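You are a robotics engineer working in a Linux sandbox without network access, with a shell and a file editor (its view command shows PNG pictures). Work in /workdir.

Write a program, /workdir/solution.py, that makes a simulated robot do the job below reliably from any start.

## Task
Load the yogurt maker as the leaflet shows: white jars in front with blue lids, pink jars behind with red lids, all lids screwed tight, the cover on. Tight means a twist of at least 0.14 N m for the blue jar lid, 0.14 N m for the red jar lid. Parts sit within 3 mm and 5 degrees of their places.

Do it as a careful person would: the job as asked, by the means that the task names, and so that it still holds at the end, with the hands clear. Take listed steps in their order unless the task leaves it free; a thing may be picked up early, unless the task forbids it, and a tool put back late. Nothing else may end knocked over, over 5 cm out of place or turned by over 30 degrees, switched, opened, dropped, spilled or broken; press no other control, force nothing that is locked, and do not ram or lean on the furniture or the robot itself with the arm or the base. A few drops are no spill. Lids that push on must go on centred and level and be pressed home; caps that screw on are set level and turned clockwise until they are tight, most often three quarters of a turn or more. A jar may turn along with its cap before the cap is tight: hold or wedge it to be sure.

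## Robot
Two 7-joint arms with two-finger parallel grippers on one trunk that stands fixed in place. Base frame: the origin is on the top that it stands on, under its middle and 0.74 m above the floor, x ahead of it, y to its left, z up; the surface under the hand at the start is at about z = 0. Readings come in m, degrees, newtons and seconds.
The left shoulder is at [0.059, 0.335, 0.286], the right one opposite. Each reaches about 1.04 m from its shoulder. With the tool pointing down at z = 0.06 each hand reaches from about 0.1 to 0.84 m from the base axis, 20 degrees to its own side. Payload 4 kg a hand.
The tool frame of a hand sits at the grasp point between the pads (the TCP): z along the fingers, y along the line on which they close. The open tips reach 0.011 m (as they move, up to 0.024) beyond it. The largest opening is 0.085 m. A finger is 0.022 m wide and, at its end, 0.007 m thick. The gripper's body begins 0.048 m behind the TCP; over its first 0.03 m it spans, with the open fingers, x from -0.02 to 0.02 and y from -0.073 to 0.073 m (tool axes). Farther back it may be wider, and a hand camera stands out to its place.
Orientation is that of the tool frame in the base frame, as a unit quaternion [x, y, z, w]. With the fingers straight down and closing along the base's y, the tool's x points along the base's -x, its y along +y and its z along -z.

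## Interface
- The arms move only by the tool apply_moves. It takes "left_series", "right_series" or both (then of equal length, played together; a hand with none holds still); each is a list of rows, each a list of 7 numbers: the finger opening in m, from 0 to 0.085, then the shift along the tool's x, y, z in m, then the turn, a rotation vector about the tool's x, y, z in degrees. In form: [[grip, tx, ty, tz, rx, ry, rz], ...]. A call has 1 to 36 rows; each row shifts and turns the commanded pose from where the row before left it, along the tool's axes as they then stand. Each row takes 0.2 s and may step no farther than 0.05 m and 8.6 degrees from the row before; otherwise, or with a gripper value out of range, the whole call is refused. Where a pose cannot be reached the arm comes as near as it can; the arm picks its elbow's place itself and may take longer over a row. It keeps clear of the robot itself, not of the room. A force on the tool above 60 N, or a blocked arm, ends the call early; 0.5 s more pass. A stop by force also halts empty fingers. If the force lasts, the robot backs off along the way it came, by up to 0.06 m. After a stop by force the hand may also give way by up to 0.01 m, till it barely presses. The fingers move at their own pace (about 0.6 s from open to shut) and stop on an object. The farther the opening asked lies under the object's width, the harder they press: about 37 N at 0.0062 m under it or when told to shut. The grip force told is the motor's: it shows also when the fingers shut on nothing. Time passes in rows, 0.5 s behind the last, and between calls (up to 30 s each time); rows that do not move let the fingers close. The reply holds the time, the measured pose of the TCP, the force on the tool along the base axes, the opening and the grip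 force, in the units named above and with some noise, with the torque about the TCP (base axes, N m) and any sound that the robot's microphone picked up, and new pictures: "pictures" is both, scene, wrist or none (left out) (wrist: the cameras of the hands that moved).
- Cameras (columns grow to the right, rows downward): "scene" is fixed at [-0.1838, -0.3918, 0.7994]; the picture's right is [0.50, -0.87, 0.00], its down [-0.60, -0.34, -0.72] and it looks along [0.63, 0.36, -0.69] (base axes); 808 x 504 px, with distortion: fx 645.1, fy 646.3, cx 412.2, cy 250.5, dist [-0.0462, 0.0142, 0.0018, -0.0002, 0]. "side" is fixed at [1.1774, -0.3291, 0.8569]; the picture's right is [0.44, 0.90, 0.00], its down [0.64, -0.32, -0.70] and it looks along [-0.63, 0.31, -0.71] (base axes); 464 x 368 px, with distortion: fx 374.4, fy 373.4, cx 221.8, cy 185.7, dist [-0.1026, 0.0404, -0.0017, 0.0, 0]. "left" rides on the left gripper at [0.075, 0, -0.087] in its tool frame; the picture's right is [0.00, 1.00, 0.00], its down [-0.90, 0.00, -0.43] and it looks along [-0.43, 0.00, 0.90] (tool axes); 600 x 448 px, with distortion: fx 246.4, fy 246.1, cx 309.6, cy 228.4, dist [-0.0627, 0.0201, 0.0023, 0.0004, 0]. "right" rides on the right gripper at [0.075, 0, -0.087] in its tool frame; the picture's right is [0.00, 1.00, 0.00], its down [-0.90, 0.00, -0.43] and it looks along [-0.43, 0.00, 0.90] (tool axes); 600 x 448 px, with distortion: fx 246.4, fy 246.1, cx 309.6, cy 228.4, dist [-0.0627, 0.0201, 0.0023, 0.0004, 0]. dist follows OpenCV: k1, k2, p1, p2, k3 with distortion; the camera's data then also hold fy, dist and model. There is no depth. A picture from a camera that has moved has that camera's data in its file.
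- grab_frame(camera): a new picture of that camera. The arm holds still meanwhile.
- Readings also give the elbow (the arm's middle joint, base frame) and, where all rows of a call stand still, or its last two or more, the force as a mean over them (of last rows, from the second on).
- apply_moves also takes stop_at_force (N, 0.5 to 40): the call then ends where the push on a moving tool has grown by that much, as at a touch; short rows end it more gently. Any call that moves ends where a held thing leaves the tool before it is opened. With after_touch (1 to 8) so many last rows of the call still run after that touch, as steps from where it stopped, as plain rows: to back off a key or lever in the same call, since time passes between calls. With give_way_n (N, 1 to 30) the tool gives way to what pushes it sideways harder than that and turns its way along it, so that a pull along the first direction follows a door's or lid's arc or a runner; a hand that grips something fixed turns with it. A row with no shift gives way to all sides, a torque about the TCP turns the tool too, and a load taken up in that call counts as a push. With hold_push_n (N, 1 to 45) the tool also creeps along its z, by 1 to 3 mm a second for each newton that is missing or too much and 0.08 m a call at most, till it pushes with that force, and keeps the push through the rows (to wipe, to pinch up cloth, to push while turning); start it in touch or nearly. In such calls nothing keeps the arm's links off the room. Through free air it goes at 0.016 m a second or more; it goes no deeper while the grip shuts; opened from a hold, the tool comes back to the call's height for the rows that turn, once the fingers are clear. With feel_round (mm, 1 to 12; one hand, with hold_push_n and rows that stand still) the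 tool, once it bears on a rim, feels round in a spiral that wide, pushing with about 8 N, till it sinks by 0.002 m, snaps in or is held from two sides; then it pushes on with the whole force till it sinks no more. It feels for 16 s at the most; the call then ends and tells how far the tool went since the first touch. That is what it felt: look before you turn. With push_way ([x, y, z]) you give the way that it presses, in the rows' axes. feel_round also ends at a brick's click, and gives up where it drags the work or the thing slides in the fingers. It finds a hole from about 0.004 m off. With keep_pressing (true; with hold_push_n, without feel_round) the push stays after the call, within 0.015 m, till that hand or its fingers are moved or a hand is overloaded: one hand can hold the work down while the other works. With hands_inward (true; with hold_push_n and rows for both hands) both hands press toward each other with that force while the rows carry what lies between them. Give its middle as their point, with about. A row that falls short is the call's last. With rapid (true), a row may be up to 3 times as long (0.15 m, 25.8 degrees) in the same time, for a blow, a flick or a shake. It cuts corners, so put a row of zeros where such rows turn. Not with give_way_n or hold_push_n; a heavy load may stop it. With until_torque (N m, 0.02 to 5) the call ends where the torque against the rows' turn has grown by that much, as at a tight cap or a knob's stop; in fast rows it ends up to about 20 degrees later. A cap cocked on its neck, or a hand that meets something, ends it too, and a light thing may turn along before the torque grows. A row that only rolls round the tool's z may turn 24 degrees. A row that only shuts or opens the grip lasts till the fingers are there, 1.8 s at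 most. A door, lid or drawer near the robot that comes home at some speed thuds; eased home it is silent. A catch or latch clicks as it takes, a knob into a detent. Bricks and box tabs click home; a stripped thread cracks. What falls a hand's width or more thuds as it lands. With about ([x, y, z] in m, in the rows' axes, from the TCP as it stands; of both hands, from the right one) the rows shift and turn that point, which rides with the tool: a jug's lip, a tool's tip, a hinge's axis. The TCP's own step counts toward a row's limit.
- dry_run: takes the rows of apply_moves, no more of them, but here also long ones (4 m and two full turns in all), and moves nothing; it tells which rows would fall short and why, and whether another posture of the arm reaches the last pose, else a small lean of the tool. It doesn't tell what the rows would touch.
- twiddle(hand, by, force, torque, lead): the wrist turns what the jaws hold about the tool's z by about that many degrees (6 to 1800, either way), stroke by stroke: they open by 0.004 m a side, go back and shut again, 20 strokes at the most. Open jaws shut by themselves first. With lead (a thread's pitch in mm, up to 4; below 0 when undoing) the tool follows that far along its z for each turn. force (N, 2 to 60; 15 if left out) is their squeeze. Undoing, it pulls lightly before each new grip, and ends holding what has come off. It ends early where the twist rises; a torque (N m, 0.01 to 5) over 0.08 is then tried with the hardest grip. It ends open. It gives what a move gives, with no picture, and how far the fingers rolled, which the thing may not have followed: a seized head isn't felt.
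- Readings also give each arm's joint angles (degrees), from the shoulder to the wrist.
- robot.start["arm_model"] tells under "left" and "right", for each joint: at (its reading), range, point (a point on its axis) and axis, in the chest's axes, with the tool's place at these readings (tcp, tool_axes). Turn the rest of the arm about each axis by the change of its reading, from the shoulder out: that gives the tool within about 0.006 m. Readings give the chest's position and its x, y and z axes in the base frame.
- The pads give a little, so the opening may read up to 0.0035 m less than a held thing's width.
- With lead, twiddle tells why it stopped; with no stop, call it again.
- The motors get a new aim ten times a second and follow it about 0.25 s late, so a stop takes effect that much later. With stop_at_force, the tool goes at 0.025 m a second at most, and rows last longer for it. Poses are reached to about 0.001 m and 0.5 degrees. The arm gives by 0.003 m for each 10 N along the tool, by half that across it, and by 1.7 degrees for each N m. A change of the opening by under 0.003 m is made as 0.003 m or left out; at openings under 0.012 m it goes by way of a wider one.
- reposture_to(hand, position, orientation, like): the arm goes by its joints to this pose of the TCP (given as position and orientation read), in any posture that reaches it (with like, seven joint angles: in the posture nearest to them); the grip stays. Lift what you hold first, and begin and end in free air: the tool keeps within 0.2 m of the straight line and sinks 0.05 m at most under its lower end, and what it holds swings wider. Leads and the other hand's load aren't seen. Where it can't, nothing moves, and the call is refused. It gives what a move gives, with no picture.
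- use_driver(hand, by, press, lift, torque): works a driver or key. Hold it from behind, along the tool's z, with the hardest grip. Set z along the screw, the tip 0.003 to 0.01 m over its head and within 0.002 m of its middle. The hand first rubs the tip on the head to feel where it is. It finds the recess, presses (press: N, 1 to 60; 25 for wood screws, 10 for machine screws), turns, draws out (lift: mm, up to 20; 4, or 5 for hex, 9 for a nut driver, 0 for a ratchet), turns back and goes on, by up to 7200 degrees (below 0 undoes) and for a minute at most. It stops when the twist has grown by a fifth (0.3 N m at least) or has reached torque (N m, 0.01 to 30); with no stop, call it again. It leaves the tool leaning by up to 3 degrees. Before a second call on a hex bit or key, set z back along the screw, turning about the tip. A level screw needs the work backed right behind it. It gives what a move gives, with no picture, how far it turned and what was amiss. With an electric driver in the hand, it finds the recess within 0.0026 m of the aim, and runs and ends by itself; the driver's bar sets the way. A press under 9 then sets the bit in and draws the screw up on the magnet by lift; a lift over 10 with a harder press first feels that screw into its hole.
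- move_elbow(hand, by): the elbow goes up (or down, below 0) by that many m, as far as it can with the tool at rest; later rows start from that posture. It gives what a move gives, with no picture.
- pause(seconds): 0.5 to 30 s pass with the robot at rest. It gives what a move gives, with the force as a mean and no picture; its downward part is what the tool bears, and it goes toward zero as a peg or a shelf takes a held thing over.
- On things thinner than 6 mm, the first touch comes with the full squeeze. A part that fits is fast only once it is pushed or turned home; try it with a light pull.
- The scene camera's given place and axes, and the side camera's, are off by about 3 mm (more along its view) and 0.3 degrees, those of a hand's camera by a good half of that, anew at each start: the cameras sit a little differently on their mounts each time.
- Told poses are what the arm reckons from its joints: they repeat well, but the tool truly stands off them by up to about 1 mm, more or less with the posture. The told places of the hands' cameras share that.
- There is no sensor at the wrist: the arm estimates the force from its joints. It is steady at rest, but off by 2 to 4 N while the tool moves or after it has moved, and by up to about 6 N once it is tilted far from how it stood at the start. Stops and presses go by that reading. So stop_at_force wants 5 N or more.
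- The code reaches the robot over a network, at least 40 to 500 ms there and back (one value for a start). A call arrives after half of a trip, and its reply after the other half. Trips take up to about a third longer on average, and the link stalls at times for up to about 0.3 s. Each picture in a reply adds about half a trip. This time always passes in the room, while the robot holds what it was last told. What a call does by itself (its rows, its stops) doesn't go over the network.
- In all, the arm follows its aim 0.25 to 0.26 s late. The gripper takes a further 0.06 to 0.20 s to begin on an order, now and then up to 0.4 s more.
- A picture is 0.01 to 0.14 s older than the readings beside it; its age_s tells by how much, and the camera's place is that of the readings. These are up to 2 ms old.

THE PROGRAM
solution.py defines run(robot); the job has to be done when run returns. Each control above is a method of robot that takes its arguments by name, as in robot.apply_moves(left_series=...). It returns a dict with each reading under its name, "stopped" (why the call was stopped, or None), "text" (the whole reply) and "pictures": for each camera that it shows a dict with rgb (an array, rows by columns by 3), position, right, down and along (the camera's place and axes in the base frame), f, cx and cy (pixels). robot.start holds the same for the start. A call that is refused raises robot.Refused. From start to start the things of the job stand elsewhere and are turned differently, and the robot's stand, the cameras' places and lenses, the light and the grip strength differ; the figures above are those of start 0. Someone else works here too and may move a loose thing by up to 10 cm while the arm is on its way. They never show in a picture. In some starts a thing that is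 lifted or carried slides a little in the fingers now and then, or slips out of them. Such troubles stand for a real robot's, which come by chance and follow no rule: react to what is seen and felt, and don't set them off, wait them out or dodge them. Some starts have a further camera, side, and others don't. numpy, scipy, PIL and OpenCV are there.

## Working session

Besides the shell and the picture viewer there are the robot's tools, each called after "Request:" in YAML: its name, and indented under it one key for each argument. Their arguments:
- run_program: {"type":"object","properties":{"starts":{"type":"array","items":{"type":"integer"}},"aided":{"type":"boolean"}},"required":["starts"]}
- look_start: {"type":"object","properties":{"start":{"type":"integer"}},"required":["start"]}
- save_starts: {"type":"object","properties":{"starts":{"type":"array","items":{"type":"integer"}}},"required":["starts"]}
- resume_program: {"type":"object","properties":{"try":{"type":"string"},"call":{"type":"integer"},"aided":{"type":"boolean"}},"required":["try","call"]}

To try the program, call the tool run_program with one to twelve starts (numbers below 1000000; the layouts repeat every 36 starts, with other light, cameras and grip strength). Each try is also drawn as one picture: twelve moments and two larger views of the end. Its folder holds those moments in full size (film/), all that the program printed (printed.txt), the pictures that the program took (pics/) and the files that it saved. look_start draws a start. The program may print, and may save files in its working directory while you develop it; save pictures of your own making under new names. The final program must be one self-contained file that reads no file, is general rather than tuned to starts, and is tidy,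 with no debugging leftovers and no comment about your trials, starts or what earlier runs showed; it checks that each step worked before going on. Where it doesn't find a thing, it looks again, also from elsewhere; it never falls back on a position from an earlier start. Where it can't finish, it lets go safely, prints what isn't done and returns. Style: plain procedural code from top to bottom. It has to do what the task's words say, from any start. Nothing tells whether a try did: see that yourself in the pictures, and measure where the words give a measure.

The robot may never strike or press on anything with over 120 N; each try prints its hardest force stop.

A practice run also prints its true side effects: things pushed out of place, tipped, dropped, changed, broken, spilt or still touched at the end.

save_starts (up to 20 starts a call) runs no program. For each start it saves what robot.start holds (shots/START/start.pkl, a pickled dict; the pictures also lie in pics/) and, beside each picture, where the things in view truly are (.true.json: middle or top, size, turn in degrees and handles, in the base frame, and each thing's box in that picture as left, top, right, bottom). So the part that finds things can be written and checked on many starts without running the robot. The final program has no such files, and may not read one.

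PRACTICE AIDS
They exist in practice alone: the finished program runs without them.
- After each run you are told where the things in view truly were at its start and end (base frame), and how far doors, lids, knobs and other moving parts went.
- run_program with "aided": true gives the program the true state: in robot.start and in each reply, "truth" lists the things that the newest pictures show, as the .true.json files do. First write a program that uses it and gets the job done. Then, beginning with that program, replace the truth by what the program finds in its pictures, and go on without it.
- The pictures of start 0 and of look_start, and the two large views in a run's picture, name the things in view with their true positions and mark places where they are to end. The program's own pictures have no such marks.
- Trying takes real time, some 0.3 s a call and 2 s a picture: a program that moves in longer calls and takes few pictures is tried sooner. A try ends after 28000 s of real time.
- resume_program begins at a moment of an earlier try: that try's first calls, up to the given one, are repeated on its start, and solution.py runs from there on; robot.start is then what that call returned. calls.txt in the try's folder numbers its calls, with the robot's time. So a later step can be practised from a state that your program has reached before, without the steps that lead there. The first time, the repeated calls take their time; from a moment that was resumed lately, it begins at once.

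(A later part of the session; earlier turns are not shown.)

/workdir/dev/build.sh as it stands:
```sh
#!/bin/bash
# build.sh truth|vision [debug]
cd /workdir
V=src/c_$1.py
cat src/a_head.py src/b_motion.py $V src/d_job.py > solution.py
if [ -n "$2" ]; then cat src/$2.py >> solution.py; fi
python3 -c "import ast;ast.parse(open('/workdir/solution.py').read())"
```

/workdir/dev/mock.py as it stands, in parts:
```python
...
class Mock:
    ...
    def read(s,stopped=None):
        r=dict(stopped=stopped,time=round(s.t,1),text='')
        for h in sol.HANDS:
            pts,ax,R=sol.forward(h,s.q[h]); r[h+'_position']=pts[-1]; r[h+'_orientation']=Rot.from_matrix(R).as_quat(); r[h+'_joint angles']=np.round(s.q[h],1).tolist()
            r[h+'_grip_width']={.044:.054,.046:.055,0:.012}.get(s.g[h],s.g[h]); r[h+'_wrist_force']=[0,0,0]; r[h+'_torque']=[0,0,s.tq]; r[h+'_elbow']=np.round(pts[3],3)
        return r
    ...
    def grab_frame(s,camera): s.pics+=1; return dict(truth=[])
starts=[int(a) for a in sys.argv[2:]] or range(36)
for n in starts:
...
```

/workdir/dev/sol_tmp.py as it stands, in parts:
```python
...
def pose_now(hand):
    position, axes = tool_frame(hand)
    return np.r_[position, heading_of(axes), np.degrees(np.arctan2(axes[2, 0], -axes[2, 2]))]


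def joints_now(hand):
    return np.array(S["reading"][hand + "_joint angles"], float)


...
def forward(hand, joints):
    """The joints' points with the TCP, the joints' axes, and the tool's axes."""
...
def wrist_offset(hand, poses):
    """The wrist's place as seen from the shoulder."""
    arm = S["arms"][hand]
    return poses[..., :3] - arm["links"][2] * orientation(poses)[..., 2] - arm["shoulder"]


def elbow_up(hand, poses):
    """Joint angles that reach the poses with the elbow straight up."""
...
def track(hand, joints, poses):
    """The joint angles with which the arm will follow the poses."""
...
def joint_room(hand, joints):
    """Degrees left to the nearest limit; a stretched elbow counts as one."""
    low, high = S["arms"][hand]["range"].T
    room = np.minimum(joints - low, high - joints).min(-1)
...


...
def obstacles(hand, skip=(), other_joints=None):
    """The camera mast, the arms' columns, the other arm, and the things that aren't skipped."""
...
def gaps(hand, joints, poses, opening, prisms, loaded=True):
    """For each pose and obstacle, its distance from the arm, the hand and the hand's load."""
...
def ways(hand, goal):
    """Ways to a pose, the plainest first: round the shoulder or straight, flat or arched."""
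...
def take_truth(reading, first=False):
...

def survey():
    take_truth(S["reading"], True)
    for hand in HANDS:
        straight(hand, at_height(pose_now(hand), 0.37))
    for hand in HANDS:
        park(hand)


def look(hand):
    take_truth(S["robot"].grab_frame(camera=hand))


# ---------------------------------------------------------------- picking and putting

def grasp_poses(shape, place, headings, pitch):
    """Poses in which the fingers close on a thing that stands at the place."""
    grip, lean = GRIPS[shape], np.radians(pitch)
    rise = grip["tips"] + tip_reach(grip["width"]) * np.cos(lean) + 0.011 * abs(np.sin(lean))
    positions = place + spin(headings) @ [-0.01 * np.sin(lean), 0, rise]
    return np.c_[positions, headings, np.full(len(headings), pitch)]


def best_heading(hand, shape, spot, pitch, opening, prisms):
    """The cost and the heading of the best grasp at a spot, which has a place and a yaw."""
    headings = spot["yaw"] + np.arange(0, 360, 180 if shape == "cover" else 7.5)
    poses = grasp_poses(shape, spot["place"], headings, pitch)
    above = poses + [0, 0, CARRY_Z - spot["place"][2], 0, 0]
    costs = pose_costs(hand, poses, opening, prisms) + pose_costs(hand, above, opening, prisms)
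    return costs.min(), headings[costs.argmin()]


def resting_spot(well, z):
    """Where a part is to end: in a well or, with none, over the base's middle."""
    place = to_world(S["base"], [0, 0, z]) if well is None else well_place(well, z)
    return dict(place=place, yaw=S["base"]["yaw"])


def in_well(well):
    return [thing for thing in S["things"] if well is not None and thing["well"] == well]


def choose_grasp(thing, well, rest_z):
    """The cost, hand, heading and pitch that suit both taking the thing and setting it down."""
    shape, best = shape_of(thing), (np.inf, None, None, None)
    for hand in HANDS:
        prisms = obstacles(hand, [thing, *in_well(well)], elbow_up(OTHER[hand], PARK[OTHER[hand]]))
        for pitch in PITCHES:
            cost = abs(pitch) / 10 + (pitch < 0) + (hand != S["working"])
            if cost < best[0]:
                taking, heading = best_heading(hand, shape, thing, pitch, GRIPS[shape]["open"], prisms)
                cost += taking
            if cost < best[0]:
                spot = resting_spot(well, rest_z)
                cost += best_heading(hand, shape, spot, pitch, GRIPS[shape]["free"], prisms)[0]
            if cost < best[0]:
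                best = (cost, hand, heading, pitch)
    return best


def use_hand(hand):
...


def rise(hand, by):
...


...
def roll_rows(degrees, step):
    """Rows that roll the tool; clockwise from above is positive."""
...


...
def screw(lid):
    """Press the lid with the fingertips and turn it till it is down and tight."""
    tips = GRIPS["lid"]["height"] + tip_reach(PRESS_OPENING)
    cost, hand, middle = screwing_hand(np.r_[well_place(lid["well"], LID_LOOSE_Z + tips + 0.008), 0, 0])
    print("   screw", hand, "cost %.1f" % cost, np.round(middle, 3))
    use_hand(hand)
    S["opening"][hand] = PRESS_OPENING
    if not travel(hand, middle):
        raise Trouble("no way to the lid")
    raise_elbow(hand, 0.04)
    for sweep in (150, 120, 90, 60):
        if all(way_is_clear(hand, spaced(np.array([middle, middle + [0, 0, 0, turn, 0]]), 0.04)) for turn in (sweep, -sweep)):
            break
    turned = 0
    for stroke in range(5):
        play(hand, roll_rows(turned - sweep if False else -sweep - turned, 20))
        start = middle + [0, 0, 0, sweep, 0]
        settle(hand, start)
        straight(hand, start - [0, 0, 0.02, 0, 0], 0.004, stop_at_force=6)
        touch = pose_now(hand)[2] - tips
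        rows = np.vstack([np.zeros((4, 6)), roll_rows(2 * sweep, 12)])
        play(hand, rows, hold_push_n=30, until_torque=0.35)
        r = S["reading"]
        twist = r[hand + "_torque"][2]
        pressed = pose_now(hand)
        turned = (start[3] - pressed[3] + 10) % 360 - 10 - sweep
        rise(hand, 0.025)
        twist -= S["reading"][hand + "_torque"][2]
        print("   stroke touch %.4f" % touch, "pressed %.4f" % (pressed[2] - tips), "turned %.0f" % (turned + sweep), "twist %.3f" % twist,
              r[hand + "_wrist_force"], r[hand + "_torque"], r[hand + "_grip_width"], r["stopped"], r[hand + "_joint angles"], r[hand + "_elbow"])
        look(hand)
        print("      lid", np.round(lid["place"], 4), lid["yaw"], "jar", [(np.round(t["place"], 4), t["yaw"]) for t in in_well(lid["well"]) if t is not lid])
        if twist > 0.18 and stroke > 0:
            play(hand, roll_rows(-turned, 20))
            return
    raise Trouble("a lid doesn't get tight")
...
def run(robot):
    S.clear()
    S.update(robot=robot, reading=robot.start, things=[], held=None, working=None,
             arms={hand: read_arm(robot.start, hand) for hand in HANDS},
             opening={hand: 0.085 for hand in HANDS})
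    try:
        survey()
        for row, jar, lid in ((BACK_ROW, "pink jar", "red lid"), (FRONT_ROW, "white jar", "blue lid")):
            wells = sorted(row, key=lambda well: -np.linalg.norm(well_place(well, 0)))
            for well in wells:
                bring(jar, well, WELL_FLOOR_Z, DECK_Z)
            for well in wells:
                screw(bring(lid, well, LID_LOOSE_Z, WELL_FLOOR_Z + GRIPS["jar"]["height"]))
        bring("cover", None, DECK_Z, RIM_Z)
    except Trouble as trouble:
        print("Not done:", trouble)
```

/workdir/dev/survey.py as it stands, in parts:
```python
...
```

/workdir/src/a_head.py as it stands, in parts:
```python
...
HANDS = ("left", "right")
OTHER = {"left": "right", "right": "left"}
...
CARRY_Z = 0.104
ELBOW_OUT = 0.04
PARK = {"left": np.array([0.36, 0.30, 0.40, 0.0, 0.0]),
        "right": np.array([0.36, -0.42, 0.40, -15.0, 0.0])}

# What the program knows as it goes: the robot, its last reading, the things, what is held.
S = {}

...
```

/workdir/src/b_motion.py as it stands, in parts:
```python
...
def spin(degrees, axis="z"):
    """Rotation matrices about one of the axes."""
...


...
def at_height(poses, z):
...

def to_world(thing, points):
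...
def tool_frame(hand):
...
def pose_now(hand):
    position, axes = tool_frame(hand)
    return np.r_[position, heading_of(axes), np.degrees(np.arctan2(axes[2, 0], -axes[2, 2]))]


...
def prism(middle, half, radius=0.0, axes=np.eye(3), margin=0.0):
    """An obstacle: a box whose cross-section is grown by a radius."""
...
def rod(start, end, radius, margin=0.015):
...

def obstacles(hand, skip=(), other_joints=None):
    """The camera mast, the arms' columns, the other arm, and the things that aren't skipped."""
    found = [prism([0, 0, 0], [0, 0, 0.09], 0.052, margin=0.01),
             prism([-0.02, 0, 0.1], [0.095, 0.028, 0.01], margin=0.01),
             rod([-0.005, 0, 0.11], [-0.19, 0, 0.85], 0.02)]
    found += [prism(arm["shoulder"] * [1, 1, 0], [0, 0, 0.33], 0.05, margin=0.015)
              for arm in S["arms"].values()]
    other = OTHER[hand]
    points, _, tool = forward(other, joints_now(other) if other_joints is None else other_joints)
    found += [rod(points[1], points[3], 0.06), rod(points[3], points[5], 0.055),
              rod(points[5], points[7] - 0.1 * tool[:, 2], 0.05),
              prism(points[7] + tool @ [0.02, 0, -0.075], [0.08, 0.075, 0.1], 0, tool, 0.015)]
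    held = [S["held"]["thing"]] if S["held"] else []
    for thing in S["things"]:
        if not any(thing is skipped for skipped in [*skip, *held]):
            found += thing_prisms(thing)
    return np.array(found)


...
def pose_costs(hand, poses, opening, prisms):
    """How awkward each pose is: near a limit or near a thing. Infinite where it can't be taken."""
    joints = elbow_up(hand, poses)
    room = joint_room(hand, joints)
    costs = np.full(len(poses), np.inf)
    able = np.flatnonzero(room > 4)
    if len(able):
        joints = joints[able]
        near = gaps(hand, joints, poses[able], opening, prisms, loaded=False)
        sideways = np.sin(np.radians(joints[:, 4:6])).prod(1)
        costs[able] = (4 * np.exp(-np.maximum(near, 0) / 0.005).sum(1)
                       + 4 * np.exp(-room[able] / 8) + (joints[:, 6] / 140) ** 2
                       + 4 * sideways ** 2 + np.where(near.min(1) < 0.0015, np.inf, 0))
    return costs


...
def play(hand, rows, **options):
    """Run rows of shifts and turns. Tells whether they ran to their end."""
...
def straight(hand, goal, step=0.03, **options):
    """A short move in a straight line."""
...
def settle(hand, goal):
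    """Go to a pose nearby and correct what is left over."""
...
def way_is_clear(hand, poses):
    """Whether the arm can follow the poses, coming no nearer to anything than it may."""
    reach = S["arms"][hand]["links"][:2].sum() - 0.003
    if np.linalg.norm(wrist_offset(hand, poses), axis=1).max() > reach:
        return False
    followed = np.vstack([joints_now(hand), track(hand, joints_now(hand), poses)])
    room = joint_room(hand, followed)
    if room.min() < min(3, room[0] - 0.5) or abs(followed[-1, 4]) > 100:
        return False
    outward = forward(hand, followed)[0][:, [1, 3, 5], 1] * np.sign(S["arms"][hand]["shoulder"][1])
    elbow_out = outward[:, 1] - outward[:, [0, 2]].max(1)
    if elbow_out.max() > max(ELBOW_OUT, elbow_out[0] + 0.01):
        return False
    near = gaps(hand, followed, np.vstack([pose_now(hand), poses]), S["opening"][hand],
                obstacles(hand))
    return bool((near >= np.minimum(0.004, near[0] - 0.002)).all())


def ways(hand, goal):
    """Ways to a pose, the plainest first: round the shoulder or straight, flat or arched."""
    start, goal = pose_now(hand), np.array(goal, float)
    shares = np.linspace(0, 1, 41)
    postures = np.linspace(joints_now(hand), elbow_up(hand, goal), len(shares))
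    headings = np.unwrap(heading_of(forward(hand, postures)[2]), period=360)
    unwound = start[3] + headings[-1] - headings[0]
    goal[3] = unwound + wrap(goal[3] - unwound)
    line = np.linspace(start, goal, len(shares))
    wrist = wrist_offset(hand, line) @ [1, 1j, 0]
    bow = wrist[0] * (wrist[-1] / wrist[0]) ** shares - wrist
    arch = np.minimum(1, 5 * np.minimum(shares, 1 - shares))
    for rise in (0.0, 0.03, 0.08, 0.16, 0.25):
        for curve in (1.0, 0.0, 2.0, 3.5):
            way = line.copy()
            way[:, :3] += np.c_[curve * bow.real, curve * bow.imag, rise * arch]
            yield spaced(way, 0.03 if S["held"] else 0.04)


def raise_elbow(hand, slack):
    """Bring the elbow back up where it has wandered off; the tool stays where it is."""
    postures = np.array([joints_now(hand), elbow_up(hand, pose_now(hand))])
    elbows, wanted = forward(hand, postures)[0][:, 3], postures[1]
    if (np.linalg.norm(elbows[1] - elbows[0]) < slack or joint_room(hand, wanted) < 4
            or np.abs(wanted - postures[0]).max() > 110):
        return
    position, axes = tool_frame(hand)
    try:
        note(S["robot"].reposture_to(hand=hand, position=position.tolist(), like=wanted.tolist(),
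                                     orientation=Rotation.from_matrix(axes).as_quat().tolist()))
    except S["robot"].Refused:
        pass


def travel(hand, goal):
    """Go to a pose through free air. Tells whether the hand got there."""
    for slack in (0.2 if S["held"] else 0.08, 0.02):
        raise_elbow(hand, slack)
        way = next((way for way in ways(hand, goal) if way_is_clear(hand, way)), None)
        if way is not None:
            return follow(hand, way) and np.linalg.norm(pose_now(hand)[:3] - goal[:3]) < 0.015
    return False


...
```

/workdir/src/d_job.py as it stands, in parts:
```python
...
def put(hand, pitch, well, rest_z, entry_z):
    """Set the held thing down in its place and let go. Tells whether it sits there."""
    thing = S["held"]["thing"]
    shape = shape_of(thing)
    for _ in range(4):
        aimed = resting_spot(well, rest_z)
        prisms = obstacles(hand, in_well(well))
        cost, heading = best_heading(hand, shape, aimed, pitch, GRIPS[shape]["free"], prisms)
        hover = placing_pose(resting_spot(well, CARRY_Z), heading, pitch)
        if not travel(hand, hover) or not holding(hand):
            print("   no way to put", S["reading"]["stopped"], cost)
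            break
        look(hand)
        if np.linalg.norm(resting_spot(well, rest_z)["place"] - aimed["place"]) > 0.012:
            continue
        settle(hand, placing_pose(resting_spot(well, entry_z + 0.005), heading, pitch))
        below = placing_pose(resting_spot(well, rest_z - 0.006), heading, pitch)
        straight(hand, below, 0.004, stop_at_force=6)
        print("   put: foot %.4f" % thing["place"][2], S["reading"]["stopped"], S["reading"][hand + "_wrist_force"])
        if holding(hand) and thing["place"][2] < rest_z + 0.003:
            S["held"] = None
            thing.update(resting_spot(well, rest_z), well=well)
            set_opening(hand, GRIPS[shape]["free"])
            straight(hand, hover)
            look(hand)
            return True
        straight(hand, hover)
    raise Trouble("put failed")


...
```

```bash
cd /workdir && python3 - <<'E'
p='/workdir/dev/mock.py'
s=open(p).read()
s=s.replace("starts=[int(a)",'''_travel=sol.travel
def travel(hand,goal):
    ok=_travel(hand,goal)
    if not ok:
        S=sol.S
        print('WHY',hand,'from',np.round(sol.pose_now(hand),3),np.round(sol.joints_now(hand)),'to',np.round(goal,3),np.round(sol.elbow_up(hand,goal)),file=sys.stderr)
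        for k,w in enumerate(sol.ways(hand,goal)):
            if k not in (0,1,2,8,10,16): continue
            q=np.vstack([sol.joints_now(hand),sol.track(hand,sol.joints_now(hand),w)]); room=sol.joint_room(hand,q); ob=sol.obstacles(hand)
            near=sol.gaps(hand,q,np.vstack([sol.pose_now(hand),w]),S['opening'][hand],ob); bad=near-np.minimum(.004,near[0]-.002); i,j=np.unravel_index(bad.argmin(),bad.shape)
            out=sol.forward(hand,q)[0][:,[1,3,5],1]*np.sign(S['arms'][hand]['shoulder'][1]); eo=out[:,1]-out[:,[0,2]].max(1)
            print('   ',k,'reach %.3f'%np.linalg.norm(sol.wrist_offset(hand,w),axis=1).max(),'room %.0f@%d/%d'%(room.min(),room.argmin(),len(w)),np.round(q[room.argmin()]),'end',np.round(q[-1]),'eo %.3f'%eo.max(),'gap %.3f@%d ob%d'%(near[i,j],i,j),np.round(ob[j,:3],2),file=sys.stderr)
    return ok
sol.travel=travel
starts=[int(a)''')
open(p,'w').write(s)
E
for s in 15 17 29 30 34 35; do python3 dev/mock.py dev/sol_tmp.py $s 2>&1 >/dev/null | head -7 | cut -c1-220; done
```

```text
WHY right from [  0.36  -0.42   0.4  -15.    -0.  ] [-60.   1. -44.  88.   1.  90.   1.] to [ 0.686 -0.129  0.128 60.5    0.   ] [18. 58. -0. 46.  0. 77. 42.]
    0 reach 0.679 room 26@0/14 [-60.   1. -44.  88.   1.  90.   1.] end [  3.  64. -48.  46.  42.  82.  25.] eo 0.111 gap 0.070@10 ob4 [ 0.06 -0.33  0.  ]
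    1 reach 0.679 room 26@0/13 [-60.   1. -44.  88.   1.  90.   1.] end [  3.  64. -50.  46.  44.  83.  24.] eo 0.097 gap 0.071@9 ob4 [ 0.06 -0.33  0.  ]
    2 reach 0.679 room 26@0/14 [-60.   1. -44.  88.   1.  90.   1.] end [  4.  64. -46.  46.  41.  82.  25.] eo 0.118 gap 0.070@9 ob4 [ 0.06 -0.33  0.  ]
    8 reach 0.679 room 21@2/15 [-50.  11. -50.  77.   8.  96.   1.] end [  3.  64. -49.  46.  43.  83.  24.] eo 0.102 gap 0.071@10 ob4 [ 0.06 -0.33  0.  ]
    10 reach 0.679 room 21@2/15 [-53.  11. -48.  77.   8.  96.   6.] end [  3.  64. -47.  46.  42.  82.  25.] eo 0.109 gap 0.071@10 ob4 [ 0.06 -0.33  0.  ]
    16 reach 0.726 room -17@6/22 [-24.  24. -50.  27.  26. 134.  -1.] end [  3.  65. -50.  46.  44.  83.  24.] eo 0.063 gap 0.071@16 ob4 [ 0.06 -0.33  0.  ]
WHY right from [  0.242  -0.613   0.128 -58.5     0.   ] [-52.  19.   7. 122.  -4.  39.   3.] to [ 0.476 -0.316  0.128 54.5    0.   ] [  3.  28.  -0. 107.   0.  45.  52.]
    0 reach 0.445 room 23@0/16 [-52.  19.   7. 122.  -4.  39.   3.] end [-16.  30. -26. 107.  17.  47.  36.] eo 0.059 gap 0.020@15 ob15 [ 0.48 -0.32  0.05]
    1 reach 0.445 room 20@4/16 [-43.  18.  -2. 125.   1.  37.  10.] end [-16.  30. -26. 107.  18.  47.  36.] eo 0.062 gap 0.020@14 ob15 [ 0.48 -0.32  0.05]
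    2 reach 0.454 room 23@0/16 [-52.  19.   7. 122.  -4.  39.   3.] end [-16.  30. -25. 107.  17.  47.  36.] eo 0.058 gap 0.020@15 ob15 [ 0.48 -0.32  0.05]
    8 reach 0.461 room 23@0/17 [-52.  19.   7. 122.  -4.  39.   3.] end [-15.  30. -24. 107.  16.  47.  37.] eo 0.058 gap 0.020@17 ob15 [ 0.48 -0.32  0.05]
    10 reach 0.487 room 23@0/18 [-52.  19.   7. 122.  -4.  39.   3.] end [-15.  30. -24. 107.  16.  47.  37.] eo 0.058 gap 0.020@18 ob15 [ 0.48 -0.32  0.05]
    16 reach 0.566 room 23@0/27 [-52.  19.   7. 122.  -4.  39.   3.] end [-14.  30. -22. 107.  15.  46.  39.] eo 0.051 gap 0.020@27 ob15 [ 0.48 -0.32  0.05]
WHY left from [ 0.36  0.3   0.4  -0.   -0.  ] [21. -2. 15. 92.  1. 91. -6.] to [ 0.198 -0.349  0.128 -9.     0.   ] [ 79.  66.  -0.  29.  -0.  86. -70.]
    0 reach 0.713 room 23@20/20 [ 78.  65.  -0.  31.   0.  85. -69.] end [ 78.  65.  -0.  31.   0.  85. -69.] eo 0.006 gap 0.003@20 ob5 [ 0.06 -0.34  0.5 ]
    1 reach 0.713 room 23@19/19 [ 76.  65.  -9.  31.   8.  85. -72.] end [ 76.  65.  -9.  31.   8.  85. -72.] eo 0.007 gap 0.003@19 ob5 [ 0.06 -0.34  0.5 ]
    2 reach 0.713 room 23@23/23 [ 80.  64.   8.  31.  -7.  85. -67.] end [ 80.  64.   8.  31.  -7.  85. -67.] eo 0.006 gap -0.009@20 ob8 [ 0.38 -0.43  0.47]
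    8 reach 0.713 room 23@3/20 [ 29.   7.   8.  79.  -1.  94. -19.] end [ 78.  65.  -1.  31.   1.  85. -70.] eo 0.006 gap -0.008@17 ob8 [ 0.38 -0.43  0.47]
    10 reach 0.713 room 20@3/23 [22. 13. 14. 70. -3. 97. -7.] end [ 80.  64.   8.  31.  -7.  85. -67.] eo 0.006 gap -0.009@20 ob8 [ 0.38 -0.43  0.47]
    16 reach 0.743 room -15@6/26 [ 27.  18.  12.  30.  -5. 132. -17.] end [ 80.  64.   7.  31.  -7.  85. -67.] eo 0.006 gap -0.015@22 ob8 [ 0.38 -0.43  0.47]
WHY left from [  0.244  -0.316   0.128 -17.5    -0.   ] [ 74.  60.  -0.  42.   0.  79. -56.] to [  0.361  -0.194   0.128 -45.      0.   ] [ 61.  49.  -0.  64.   0.  67. -16.]
    0 reach 0.680 room 34@0/6 [ 74.  60.  -0.  42.   0.  79. -56.] end [ 57.  49.  -7.  65.   5.  66. -18.] eo -0.266 gap -0.003@2 ob8 [ 0.38 -0.43  0.47]
    1 reach 0.678 room 34@0/6 [ 74.  60.  -0.  42.   0.  79. -56.] end [ 57.  49.  -7.  65.   6.  66. -18.] eo -0.266 gap 0.002@1 ob8 [ 0.38 -0.43  0.47]
    2 reach 0.683 room 34@0/6 [ 74.  60.  -0.  42.   0.  79. -56.] end [ 57.  49.  -7.  65.   5.  66. -18.] eo -0.266 gap -0.007@2 ob8 [ 0.38 -0.43  0.47]
    8 reach 0.699 room 30@3/10 [ 71.  55.  -1.  38.   1.  87. -49.] end [ 57.  49.  -6.  65.   5.  66. -18.] eo -0.266 gap -0.015@3 ob8 [ 0.38 -0.43  0.47]
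    10 reach 0.701 room 29@3/10 [ 71.  55.  -1.  37.   1.  88. -49.] end [ 57.  49.  -6.  65.   5.  66. -18.] eo -0.267 gap -0.015@3 ob8 [ 0.38 -0.43  0.47]
    16 reach 0.770 room -44@7/21 [ 71.  78.   1. -36.  -1. 138. -50.] end [ 60.  49.   1.  65.  -1.  66. -15.] eo -0.172 gap -0.015@3 ob8 [ 0.38 -0.43  0.47]
WHY right from [  0.36  -0.42   0.4  -15.    -0.  ] [-31.   0. -14.  89.   0.  90.   2.] to [ 0.469 -0.322  0.123  1.764  0.   ] [  2.  28.  -0. 109.  -0.  44.  -0.]
    0 reach 0.506 room 26@0/8 [-31.   0. -14.  89.   0.  90.   2.] end [-13.  29. -19. 109.  13.  45. -12.] eo 0.045 gap 0.008@8 ob21 [ 0.47 -0.32  0.08]
    1 reach 0.507 room 26@0/8 [-31.   0. -14.  89.   0.  90.   2.] end [-13.  29. -20. 109.  13.  45. -12.] eo 0.047 gap 0.008@8 ob21 [ 0.47 -0.32  0.08]
    2 reach 0.506 room 26@0/8 [-31.   0. -14.  89.   0.  90.   2.] end [-13.  29. -19. 109.  13.  45. -12.] eo 0.044 gap 0.008@8 ob21 [ 0.47 -0.32  0.08]
    8 reach 0.557 room 22@1/10 [-28.   3. -16.  82.   1.  95.   1.] end [-13.  29. -19. 109.  13.  45. -12.] eo 0.046 gap 0.008@10 ob21 [ 0.47 -0.32  0.08]
    10 reach 0.557 room 22@1/10 [-29.   3. -16.  82.   1.  95.   1.] end [-13.  29. -19. 109.  13.  45. -12.] eo 0.046 gap 0.008@10 ob21 [ 0.47 -0.32  0.08]
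    16 reach 0.698 room -13@5/18 [-23.  13. -17.  37.   5. 130.  -2.] end [-13.  29. -19. 109.  13.  45. -12.] eo 0.045 gap 0.008@18 ob21 [ 0.47 -0.32  0.08]
WHY right from [ 0.221  0.19   0.165 76.5   -0.   ] [73. 39. -0. 78.  0. 64.  4.] to [ 0.542  0.056  0.165 25.5    0.   ] [ 39.  49.  -0.  56.   0.  74. -14.]
    0 reach 0.650 room 43@12/12 [ 44.  49.  13.  58. -10.  74.  -7.] end [ 44.  49.  13.  58. -10.  74.  -7.] eo -0.221 gap -0.019@2 ob8 [0.38 0.3  0.47]
    1 reach 0.650 room 43@12/12 [ 44.  49.  13.  58. -10.  74.  -7.] end [ 44.  49.  13.  58. -10.  74.  -7.] eo -0.221 gap -0.004@2 ob8 [0.38 0.3  0.47]
    2 reach 0.650 room 43@12/13 [46. 49. 12. 58. -9. 74. -7.] end [ 44.  49.  12.  58. -10.  74.  -8.] eo -0.220 gap -0.037@3 ob8 [0.38 0.3  0.47]
    8 reach 0.663 room 34@11/15 [50. 43. 11. 54. -7. 83. -5.] end [ 44.  49.  13.  58. -10.  74.  -7.] eo -0.220 gap -0.019@4 ob8 [0.38 0.3  0.47]
    10 reach 0.677 room 31@11/15 [50. 46. 10. 48. -7. 86. -7.] end [44. 49. 12. 58. -9. 74. -8.] eo -0.219 gap -0.038@4 ob8 [0.38 0.3  0.47]
    16 reach 0.748 room -66@25/25 [ 36.  97.   5. -58.  -8. 140. -18.] end [ 36.  97.   5. -58.  -8. 140. -18.] eo -0.223 gap -0.015@2 ob8 [0.38 0.3  0.47]
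```

```bash
cd /workdir && python3 - <<'E'
p='/workdir/src/b_motion.py'
s=open(p).read()
old=s[s.index('    outward = forward(hand, followed)'):s.index('    near = gaps(hand, followed')]
s=s.replace(old,'''    if S["leaflet"]:
        # The wall is behind the leaflet: the elbow keeps in front of it, or near its shoulder.
        chain = forward(hand, followed)[0] - S["leaflet"]["place"]
        shoulder, elbow = (chain[:, [1, 3]] @ spin(S["leaflet"]["yaw"])[:, 1]).T
        if elbow.max() > max(0, shoulder[0] + 0.04, elbow[0] + 0.01):
            return False
''')
s=s.replace('for curve in (1.0, 0.0, 2.0, 3.5):','for curve in (1.0, 0.0, 2.5, -2.0):')
old=s[s.index('def raise_elbow'):s.index('    position, axes = tool_frame(hand)\n    try:')]
new='''def raise_elbow(hand, slack):
    """Bring the elbow back up where it has swung off by more than the slack; the tool stays."""
    postures = np.array([joints_now(hand), elbow_up(hand, pose_now(hand))])
    hinges, wanted = forward(hand, postures)[1][:, 3], postures[1]
    if (hinges[0] @ hinges[1] > np.cos(np.radians(slack)) or joint_room(hand, wanted) < 4
            or np.abs(wanted - postures[0]).max() > 110):
        return
'''
s=s.replace(old,new).replace('for slack in (0.2 if S["held"] else 0.08, 0.02):','for slack in (40 if S["held"] else 18, 4):')
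s=s.replace('''def obstacles(hand, skip=(), other_joints=None):
    """The camera mast, the arms' columns, the other arm, and the things that aren't skipped."""''','''def obstacles(hand, skip=(), ahead=False):
    """The camera mast, the arms' columns, the other arm, and the things that aren't skipped.

    In planning ahead, the other arm counts as parked and gets a wider berth.
    """''')
old=s[s.index('    points, _, tool = forward(other'):s.index('    held = [S["held"]["thing"]]')]
s=s.replace(old,'''    points, _, tool = forward(other, elbow_up(other, PARK[other]) if ahead else joints_now(other))
    berth = 0.03 if ahead else 0.012
    found += [rod(points[1], points[3], 0.06, berth), rod(points[3], points[5], 0.055, berth),
              rod(points[5], points[7] - 0.1 * tool[:, 2], 0.05, berth),
              prism(points[7] + tool @ [0.02, 0, -0.075], [0.08, 0.075, 0.1], 0, tool, berth)]
''')
s=s.replace('np.where(near.min(1) < 0.0015, np.inf, 0)','np.where(near.min(1) < 0.002, np.inf, 0)')
s=s.replace('''    return bool((near >= np.minimum(0.004, near[0] - 0.002)).all())''','''    ends = np.minimum(near[0], np.maximum(near[-1], 0.003))
    return bool((near >= np.minimum(0.004, ends - 0.002)).all())''')
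open(p,'w').write(s)
p='/workdir/src/a_head.py'
s=open(p).read()
s=s.replace('ELBOW_OUT = 0.04\n','')
old=s[s.index('PARK ='):s.index('\n# What the program knows')]
s=s.replace(old,'''PARK = {"left": np.array([0.40, 0.31, 0.50, -4.0, 25.0]),
        "right": np.array([0.37, -0.48, 0.50, -25.0, 25.0])}
SURVEY = {"left": [[0.30, 0.08, 0.40, -45.0, 0.0], [0.48, 0.08, 0.40, -25.0, 35.0]],
          "right": [[0.32, -0.25, 0.40, 10.0, 0.0], [0.45, -0.35, 0.40, -15.0, 35.0]]}
''')
open(p,'w').write(s)
p='/workdir/src/d_job.py'
s=open(p).read()
s=s.replace("elbow_up(OTHER[hand], PARK[OTHER[hand]]))","ahead=True)").replace("obstacles(hand, (), ahead","obstacles(hand, ahead")
s=s.replace("held=None, working=None,","held=None, working=None, leaflet=None,")
s=s.replace("raise_elbow(hand, 0.04)","raise_elbow(hand, 8)")
old=s[s.index("    turned = 0\n    for stroke"):s.index("        r = S[\"reading\"]\n        twist")]
s=s.replace(old,'''    turned = total = 0
    for stroke in range(6):
        play(hand, roll_rows(-sweep - turned, 20))
        start = middle + [0, 0, 0, sweep, 0]
        settle(hand, start)
        straight(hand, start - [0, 0, 0.02, 0, 0], 0.004, stop_at_force=6)
        touch = pose_now(hand)[2] - tips
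        rows = np.vstack([np.zeros((4, 6)), roll_rows(np.clip(510 - total, 90, 2 * sweep), 12)])
        play(hand, rows, hold_push_n=30, until_torque=0.6)
''')
s=s.replace('''        rise(hand, 0.025)
        twist -=''','''        total += turned + sweep
        rise(hand, 0.025)
        twist -=''')
open(p,'w').write(s)
p='/workdir/src/c_truth.py'
s=open(p).read()
s=s[:s.index('def survey')]+'''def survey():
    for hand in HANDS:
        pose = pose_now(hand)
        if pose[2] < 0.33:
            pose[:2] += 0.08 * (S["arms"][hand]["shoulder"][:2] - pose[:2])
            straight(hand, at_height(pose, 0.33))
    S["things"] = [dict(kind="slab", place=np.zeros(3), yaw=0, well=None)][:0]
    first = S["robot"].start
    for hand in ("right", "left"):
        for pose in SURVEY[hand] + [PARK[hand]]:
            if travel(hand, np.array(pose)):
                S["robot"].grab_frame(camera=hand)
            else:
                print("no way to survey", hand, pose)
    take_truth(first, True)
    S["leaflet"] = next(t for t in S["things"] if t["kind"] == "leaflet")
    for hand in ("left", "right"):
        use_hand(hand)
        shoulder = S["arms"][hand]["shoulder"]
        x, y, _ = S["base"]["place"] - shoulder
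        swing = np.degrees(np.arctan2(y, x))
        spot = shoulder + spin(swing) @ [min(np.hypot(x, y), 0.62), 0, 0]
        for turn, z in ((-100, 0.25), (0, 0.19), (100, 0.25)):
            if travel(hand, np.r_[spot[:2], z, swing + turn, 0]):
                look(hand)
            else:
                print("no way to calib", hand, turn)
    side = np.sign((S["base"]["place"] - S["leaflet"]["place"]) @ spin(S["base"]["yaw"])[:, 1])
    eye = to_world(S["base"], [0, side * 0.24, 0.24])
    heading = S["base"]["yaw"] + side * 90
    poses = np.array([[*(eye - spin(heading + turn) @ [0.075, 0, 0.087]), heading + turn, 0] for turn in (0, 30, -30, 60, -60)])
    costs = [pose_costs(hand, poses, 0.085, obstacles(hand, ahead=True)) + np.array([0, .5, .5, 1, 1]) for hand in HANDS]
    h, k = np.unravel_index(np.argmin(costs), (2, 5))
    use_hand(HANDS[h])
    if travel(HANDS[h], poses[k]):
        look(HANDS[h])
    else:
        print("no way to front", costs)


def look(hand):
    reading = S["robot"].grab_frame(camera=hand)
    take_truth(reading)


'''
open(p,'w').write(s)
E
dev/build.sh truth; cp solution.py dev/sol_tmp.py; python3 dev/mock.py dev/sol_tmp.py 2>dev/why.txt | cut -c1-260; cut -c1-220 dev/why.txt | head -50
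```

```text
0 cpu 5 sim 507 calls 239 pics 64 rep 7 ey 0.39 l0:1.3 l0:1.8 r0:2.3 r0:0.2 r30:3.5 r0:3.9 r0:1.5 r0:2.8 r0:3.3 r0:0.8 r0:1.6 r0:2.2 l30:6.7 []
1 cpu 4 sim 531 calls 243 pics 64 rep 5 ey 0.36 l0:1.4 l0:1.7 r0:2.4 l0:1.5 r0:1.3 r30:3.8 r0:1.8 l0:3.6 l0:4.2 l0:0.8 l0:1.7 r15:3.4 l45:8.9 []
2 cpu 5 sim 538 calls 245 pics 64 rep 7 ey 0.43 r0:2.2 l0:2.3 l0:1.9 r0:1.3 r0:1.9 l0:2.5 r0:2.5 r0:3.4 r0:4.2 r0:0.9 r0:2.0 l0:2.2 r0:1.9 []
3 cpu 4 sim 531 calls 242 pics 64 rep 5 ey 0.39 l0:1.4 l0:1.3 l0:3.4 l0:0.3 r15:3.2 r30:4.3 r15:3.3 r0:3.0 r0:3.4 r15:2.3 l0:1.3 r0:2.3 l45:9.3 []
4 cpu 4 sim 523 calls 241 pics 64 rep 6 ey 0.36 l0:1.4 l0:1.8 l0:2.3 l0:1.1 r0:2.2 r15:1.9 r0:1.5 r0:3.0 l0:3.6 l0:0.8 l0:1.4 r0:2.1 l30:6.5 []
5 cpu 4 sim 542 calls 245 pics 64 rep 7 ey 0.35 l0:2.4 l0:1.4 l0:1.5 l0:1.1 r15:3.6 r45:5.9 r15:3.3 r0:2.7 r0:2.9 r15:2.2 l0:1.3 r0:3.0 l45:8.6 []
6 cpu 4 sim 523 calls 243 pics 64 rep 7 ey 0.36 l0:1.4 l0:1.6 r0:2.5 r0:0.3 r0:0.4 r15:2.1 r0:1.5 r0:2.7 l0:3.8 l0:0.8 l0:1.4 r0:2.4 l30:6.2 []
7 cpu 5 sim 521 calls 239 pics 64 rep 5 ey 0.36 l0:1.3 l0:1.5 r0:2.3 r0:0.3 r0:0.2 r15:2.4 r0:2.1 l0:3.5 r15:4.5 r0:0.9 r0:1.5 r0:1.6 l15:4.2 []
8 cpu 4 sim 534 calls 243 pics 64 rep 5 ey 0.37 l0:1.3 l0:1.3 r0:3.7 l0:1.6 r0:2.9 r45:5.2 r0:2.1 l0:3.7 l0:3.2 l0:1.0 r0:2.8 r30:3.9 l45:7.8 []
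9 cpu 4 sim 537 calls 245 pics 64 rep 7 ey 0.37 l0:1.3 l0:1.5 r15:3.8 r15:1.8 l15:4.5 r45:6.0 l0:2.7 l0:2.6 l0:2.8 l0:1.0 r0:2.3 r30:4.4 l45:9.4 []
10 cpu 0 sim 34 calls 11 pics 9 rep 2 ey 0.35  ['Not done: the left arm finds no way to its resting place']
11 cpu 4 sim 515 calls 238 pics 64 rep 3 ey 0.36 l0:1.4 l0:1.4 l0:1.7 l0:0.9 r15:3.1 r30:3.4 r0:2.4 l0:3.6 l0:3.2 l0:1.0 r0:2.4 r30:6.0 l45:10.7 []
12 cpu 4 sim 524 calls 241 pics 64 rep 5 ey 0.36 l0:1.3 l0:1.4 l0:1.4 l0:1.2 r15:3.2 r45:6.7 r0:2.1 r0:2.6 l0:3.6 l0:1.0 r0:2.5 r15:3.1 l45:7.7 []
13 cpu 4 sim 510 calls 238 pics 64 rep 5 ey 0.35 l0:1.4 l0:1.4 l0:2.5 l15:1.7 l0:1.8 r15:2.8 r0:2.0 r0:3.2 r15:3.4 r0:1.0 r0:1.4 r0:1.5 l30:5.8 []
14 cpu 5 sim 548 calls 246 pics 64 rep 6 ey 0.42 r0:2.2 r0:1.9 l0:2.3 r0:1.2 r0:0.4 l0:1.9 r0:2.5 l0:3.7 r0:4.8 r0:2.0 l0:2.5 r0:3.8 r0:1.0 []
15 cpu 4 sim 520 calls 241 pics 64 rep 5 ey 0.37 l0:1.3 l0:1.4 l0:1.6 l0:0.2 r0:1.4 r30:4.9 r0:1.8 r0:2.8 l0:3.7 l0:0.8 r0:2.3 r15:2.5 l45:11.0 []
16 cpu 4 sim 548 calls 246 pics 64 rep 6 ey 0.39 l0:1.4 l0:1.3 r0:2.3 l0:1.4 r15:2.8 r30:4.6 r15:3.3 r0:2.7 r0:3.1 r15:2.2 r0:2.4 r0:1.5 l45:8.6 []
17 cpu 5 sim 548 calls 245 pics 64 rep 6 ey 0.43 r0:2.4 r0:1.8 r0:2.0 r0:1.2 l0:2.2 r-15:4.5 r0:1.6 r0:2.9 r0:3.0 l15:3.6 l0:2.8 l30:4.7 r0:2.3 []
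18 cpu 4 sim 510 calls 240 pics 64 rep 5 ey 0.37 l0:1.2 l0:1.9 l0:2.7 l0:0.1 l0:0.3 r0:1.4 r0:1.5 r0:3.2 l0:3.7 l0:0.9 l0:1.5 r0:2.1 r30:6.1 []
19 cpu 4 sim 522 calls 240 pics 64 rep 5 ey 0.36 l0:1.3 l0:1.3 l0:1.7 l0:0.7 r15:2.6 r45:4.9 l0:2.6 l0:2.6 l0:4.0 l0:0.9 r0:2.4 r30:3.9 l45:10.3 []
20 cpu 5 sim 519 calls 240 pics 64 rep 4 ey 0.38 l0:1.2 l0:1.7 r0:2.7 l0:1.1 r0:1.3 r30:3.4 r0:2.1 r0:2.6 r0:3.2 r0:1.1 r0:1.4 r15:2.4 l30:6.5 []
21 cpu 4 sim 534 calls 244 pics 64 rep 6 ey 0.37 l0:1.2 l0:2.0 r0:2.4 l0:1.2 r15:2.6 r45:5.0 l0:2.6 l0:2.7 l0:2.7 l0:0.9 r0:2.5 r30:3.9 l45:9.5 []
22 cpu 5 sim 524 calls 242 pics 64 rep 6 ey 0.36 l0:1.5 l0:1.5 r15:6.5 r0:0.4 r0:1.2 r30:4.4 r0:1.5 r0:2.9 l0:3.6 l0:0.8 l0:1.5 r0:2.1 l30:6.1 []
23 cpu 6 sim 540 calls 246 pics 64 rep 9 ey 0.43 r0:3.0 l0:2.3 l0:4.4 r0:1.2 r0:0.5 l0:1.6 r0:2.4 r0:3.3 r-15:7.2 r0:1.0 r0:2.2 l0:2.2 r0:1.9 []
24 cpu 5 sim 524 calls 240 pics 64 rep 6 ey 0.37 l0:2.2 l0:2.2 l0:3.2 l0:0.9 r0:1.4 r45:5.3 r0:1.8 r0:2.6 l0:3.6 l0:1.1 r0:2.4 r15:2.9 l45:9.9 []
25 cpu 5 sim 538 calls 243 pics 64 rep 7 ey 0.42 l0:1.7 r0:2.7 r0:1.7 r0:0.7 l0:1.6 l15:1.8 l0:2.0 l0:3.0 r15:6.1 r0:1.2 l0:2.5 l0:1.6 r0:2.4 []
26 cpu 5 sim 551 calls 247 pics 64 rep 7 ey 0.37 l0:1.2 l0:1.3 r0:2.4 l0:1.6 r15:2.8 r45:8.4 l0:2.7 l0:2.7 l0:3.5 l0:0.9 r0:2.5 r0:1.5 l45:8.7 []
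27 cpu 5 sim 525 calls 243 pics 64 rep 7 ey 0.36 l0:1.3 l0:1.5 l0:2.8 l0:0.2 r0:1.5 r30:3.8 r0:1.6 r0:2.8 l0:3.6 l0:0.8 l0:1.4 r0:2.1 l30:6.1 []
28 cpu 4 sim 538 calls 244 pics 64 rep 7 ey 0.39 l0:1.5 l0:1.5 l0:1.8 l0:0.4 r15:2.6 r45:5.9 l0:2.7 l0:2.8 l0:2.8 l0:0.9 r0:2.4 r30:3.9 l45:9.2 []
29 cpu 6 sim 551 calls 244 pics 64 rep 6 ey 0.43 r0:2.8 r0:1.9 l0:2.3 l15:5.7 r-15:4.9 l-15:7.0 l0:2.7 l0:2.8 r0:4.4 l0:2.2 l0:2.5 r-30:8.5 r0:2.0 []
30 cpu 6 sim 550 calls 244 pics 64 rep 7 ey 0.43 r0:2.4 r0:1.9 r0:1.8 l15:3.6 r-15:4.3 r-15:10.8 r0:2.2 r0:3.5 l0:3.2 l15:2.5 l0:3.2 r-15:5.9 r0:1.5 []
31 cpu 5 sim 536 calls 244 pics 64 rep 8 ey 0.43 l0:1.9 r0:2.8 l-15:5.4 l0:0.0 r0:1.6 r0:0.9 r0:1.4 r0:2.8 r0:3.1 l0:1.9 l0:1.5 l15:3.7 r0:2.2 []
32 cpu 7 sim 467 calls 213 pics 57 rep 6 ey 0.43 l0:1.6 r0:2.4 l0:4.0 l0:0.2 l15:5.0 r-15:6.6 r0:2.1 r0:2.9 r15:4.6 l0:1.9 l0:2.0 l55:21.0 ['   no way to put None 8.20839461681214', 'Not done: put failed']
33 cpu 5 sim 551 calls 247 pics 64 rep 7 ey 0.37 l0:1.3 l0:1.4 r0:2.5 l0:1.5 r15:2.9 r45:6.0 l0:2.6 l0:2.7 l0:3.0 l0:0.9 r0:2.4 r30:3.8 l45:9.1 []
34 cpu 6 sim 549 calls 244 pics 64 rep 7 ey 0.43 r0:2.3 r0:1.5 r0:2.1 l15:3.8 l15:4.0 r-15:4.9 r0:1.7 r0:3.0 r0:2.9 r0:3.2 l0:2.7 r-30:9.8 r0:1.4 []
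35 cpu 5 sim 535 calls 243 pics 64 rep 6 ey 0.37 l0:1.8 l0:1.3 r0:2.3 l0:1.5 r15:2.6 r45:5.6 l0:2.7 l0:2.6 l0:3.1 l0:0.9 l15:3.0 r0:2.2 l45:9.7 []
WHY left from [ 0.386  0.087  0.25  62.663  0.   ] [ 37.  17.   0.  98.  -0.  66. -99.] to [ 0.4   0.31  0.5  -4.   25.  ] [  4. -13.  -0.  87.   0.  81.  -0.]
    0 reach 0.537 room 36@11/11 [ 25. -14.  15.  88.   6.  81.  -6.] end [ 25. -14.  15.  88.   6.  81.  -6.] eo 0.043 gap 0.083@0 ob3 [0.06 0.34 0.  ]
    1 reach 0.537 room 36@10/10 [ 27. -14.  16.  88.   7.  81.  -6.] end [ 27. -14.  16.  88.   7.  81.  -6.] eo 0.045 gap 0.083@0 ob3 [0.06 0.34 0.  ]
    2 reach 0.537 room 36@13/13 [ 22. -14.  13.  88.   5.  81.  -5.] end [ 22. -14.  13.  88.   5.  81.  -5.] eo 0.037 gap 0.060@6 ob24 [0.47 0.32 0.13]
    8 reach 0.586 room 24@10/12 [ 24.  -8.  11.  76.   9.  93. -20.] end [ 25. -14.  14.  88.   6.  81.  -6.] eo 0.042 gap 0.083@0 ob3 [0.06 0.34 0.  ]
    10 reach 0.586 room 25@12/14 [19. -8. 19. 76.  6. 92. -8.] end [ 23. -14.  13.  88.   5.  81.  -5.] eo 0.038 gap 0.083@0 ob3 [0.06 0.34 0.  ]
    16 reach 0.741 room -19@13/19 [ 14.  15.   4.  12.   9. 136. -18.] end [ 10. -13.   5.  87.   2.  81.  -1.] eo 0.016 gap 0.083@0 ob3 [0.06 0.34 0.  ]
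WHY left from [ 1.590e-01 -3.190e-01  1.280e-01 -1.645e+02  5.500e+01] [ 59.  68.  -0.  47. -52.  87. 119.] to [ 3.23e-01 -3.10e-02  1.28e-01  6.00e+01  5.50e+01] [  77.   59.   -0.   71.   34.   96. -148.]
    0 reach 0.678 room 18@33/33 [108.  92. 100.  74. -39.  99. -86.] end [108.  92. 100.  74. -39.  99. -86.] eo -0.336 gap -0.072@33 ob2 [-0.1   0.    0.48]
    1 reach 0.642 room -163@30/30 [  87.   59.   21.   73. -338.   89.  222.] end [  87.   59.   21.   73. -338.   89.  222.] eo -0.221 gap -0.006@20 ob2 [-0.1   0.    0.48]
    2 reach 1.165 room -19918@57/73 [ 2648.   247.  4407. 20063. -7756.   222. -4818.] end [ 2804.   280.  4393. 19729. -7760.    88. -4784.] eo 0.287 gap -0.075@6 ob3 [0.06 0.34 0.  ]
    8 reach 0.678 room 19@34/34 [108.  91.  97.  74. -37.  98. -87.] end [108.  91.  97.  74. -37.  98. -87.] eo -0.330 gap -0.072@34 ob2 [-0.1   0.    0.48]
    10 reach 1.169 room -10301@56/74 [ -9512.  -2226. -10476.   1693.  -1821.   1171.  -3098.] end [ -9484.  -2272. -10397.   1873.  -1955.   1249.  -2979.] eo 0.304 gap -0.075@39 ob3 [0.06 0.34 0.  ]
    16 reach 0.715 room 23@11/41 [ 66.  55.  12.  31. -57.  66.  64.] end [108.  84.  86.  74. -28.  93. -94.] eo -0.312 gap -0.071@41 ob2 [-0.1   0.    0.48]
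```

```bash
cd /workdir && sed -i 's/shoulder\[0\] + 0.04, elbow/shoulder[0] + 0.055, elbow/' src/b_motion.py && cat > src/log.py <<'E'


# ---- development log
import pickle as _pickle
_run = run


class _Spy:
    def __init__(self, robot):
        self._robot, self.log, self.start, self.Refused = robot, [], robot.start, robot.Refused
        self.keep("start", {}, robot.start)

    def keep(self, name, k, r):
        slim = {a: b for a, b in r.items() if a not in ("pictures", "arm_model")}
        slim["cams"] = {c: {a: b for a, b in p.items() if a != "rgb"} for c, p in (r.get("pictures") or {}).items()}
        held = S.get("held")
        self.log.append(dict(name=name, args=k, reply=slim, held=held and dict(kind=held["thing"]["kind"], offset=held["offset"].copy(), axes=held["axes"].copy())))
        if r.get("stopped") and "as was asked" not in r["stopped"]:
            print("      [%d] STOP" % (len(self.log) - 1), r["stopped"][:200])
        for line in r.get("text", "").split("\n"):
            if any(w in line for w in ("out of reach", "sound", "thud", "crack", "click", "clear of")):
                print("      [%d] TEXT" % (len(self.log) - 1), line[:200])

    def __getattr__(self, name):
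        def call(**k):
            r = getattr(self._robot, name)(**k)
            self.keep(name, k, r)
            return r
        return call


def run(robot):
    spy = _Spy(robot)
    try:
        _run(spy)
    finally:
        _pickle.dump(dict(log=spy.log, arm_model=robot.start.get("arm_model")), open("log.pkl", "wb"))
E
sed -i 's/S\["reading"\]\["stopped"\], S\["reading"\]\[hand + "_wrist_force"\])/bool(S["reading"]["stopped"]), S["reading"][hand + "_wrist_force"])/' src/d_job.py; dev/build.sh truth log
```

```text
(no output)
```

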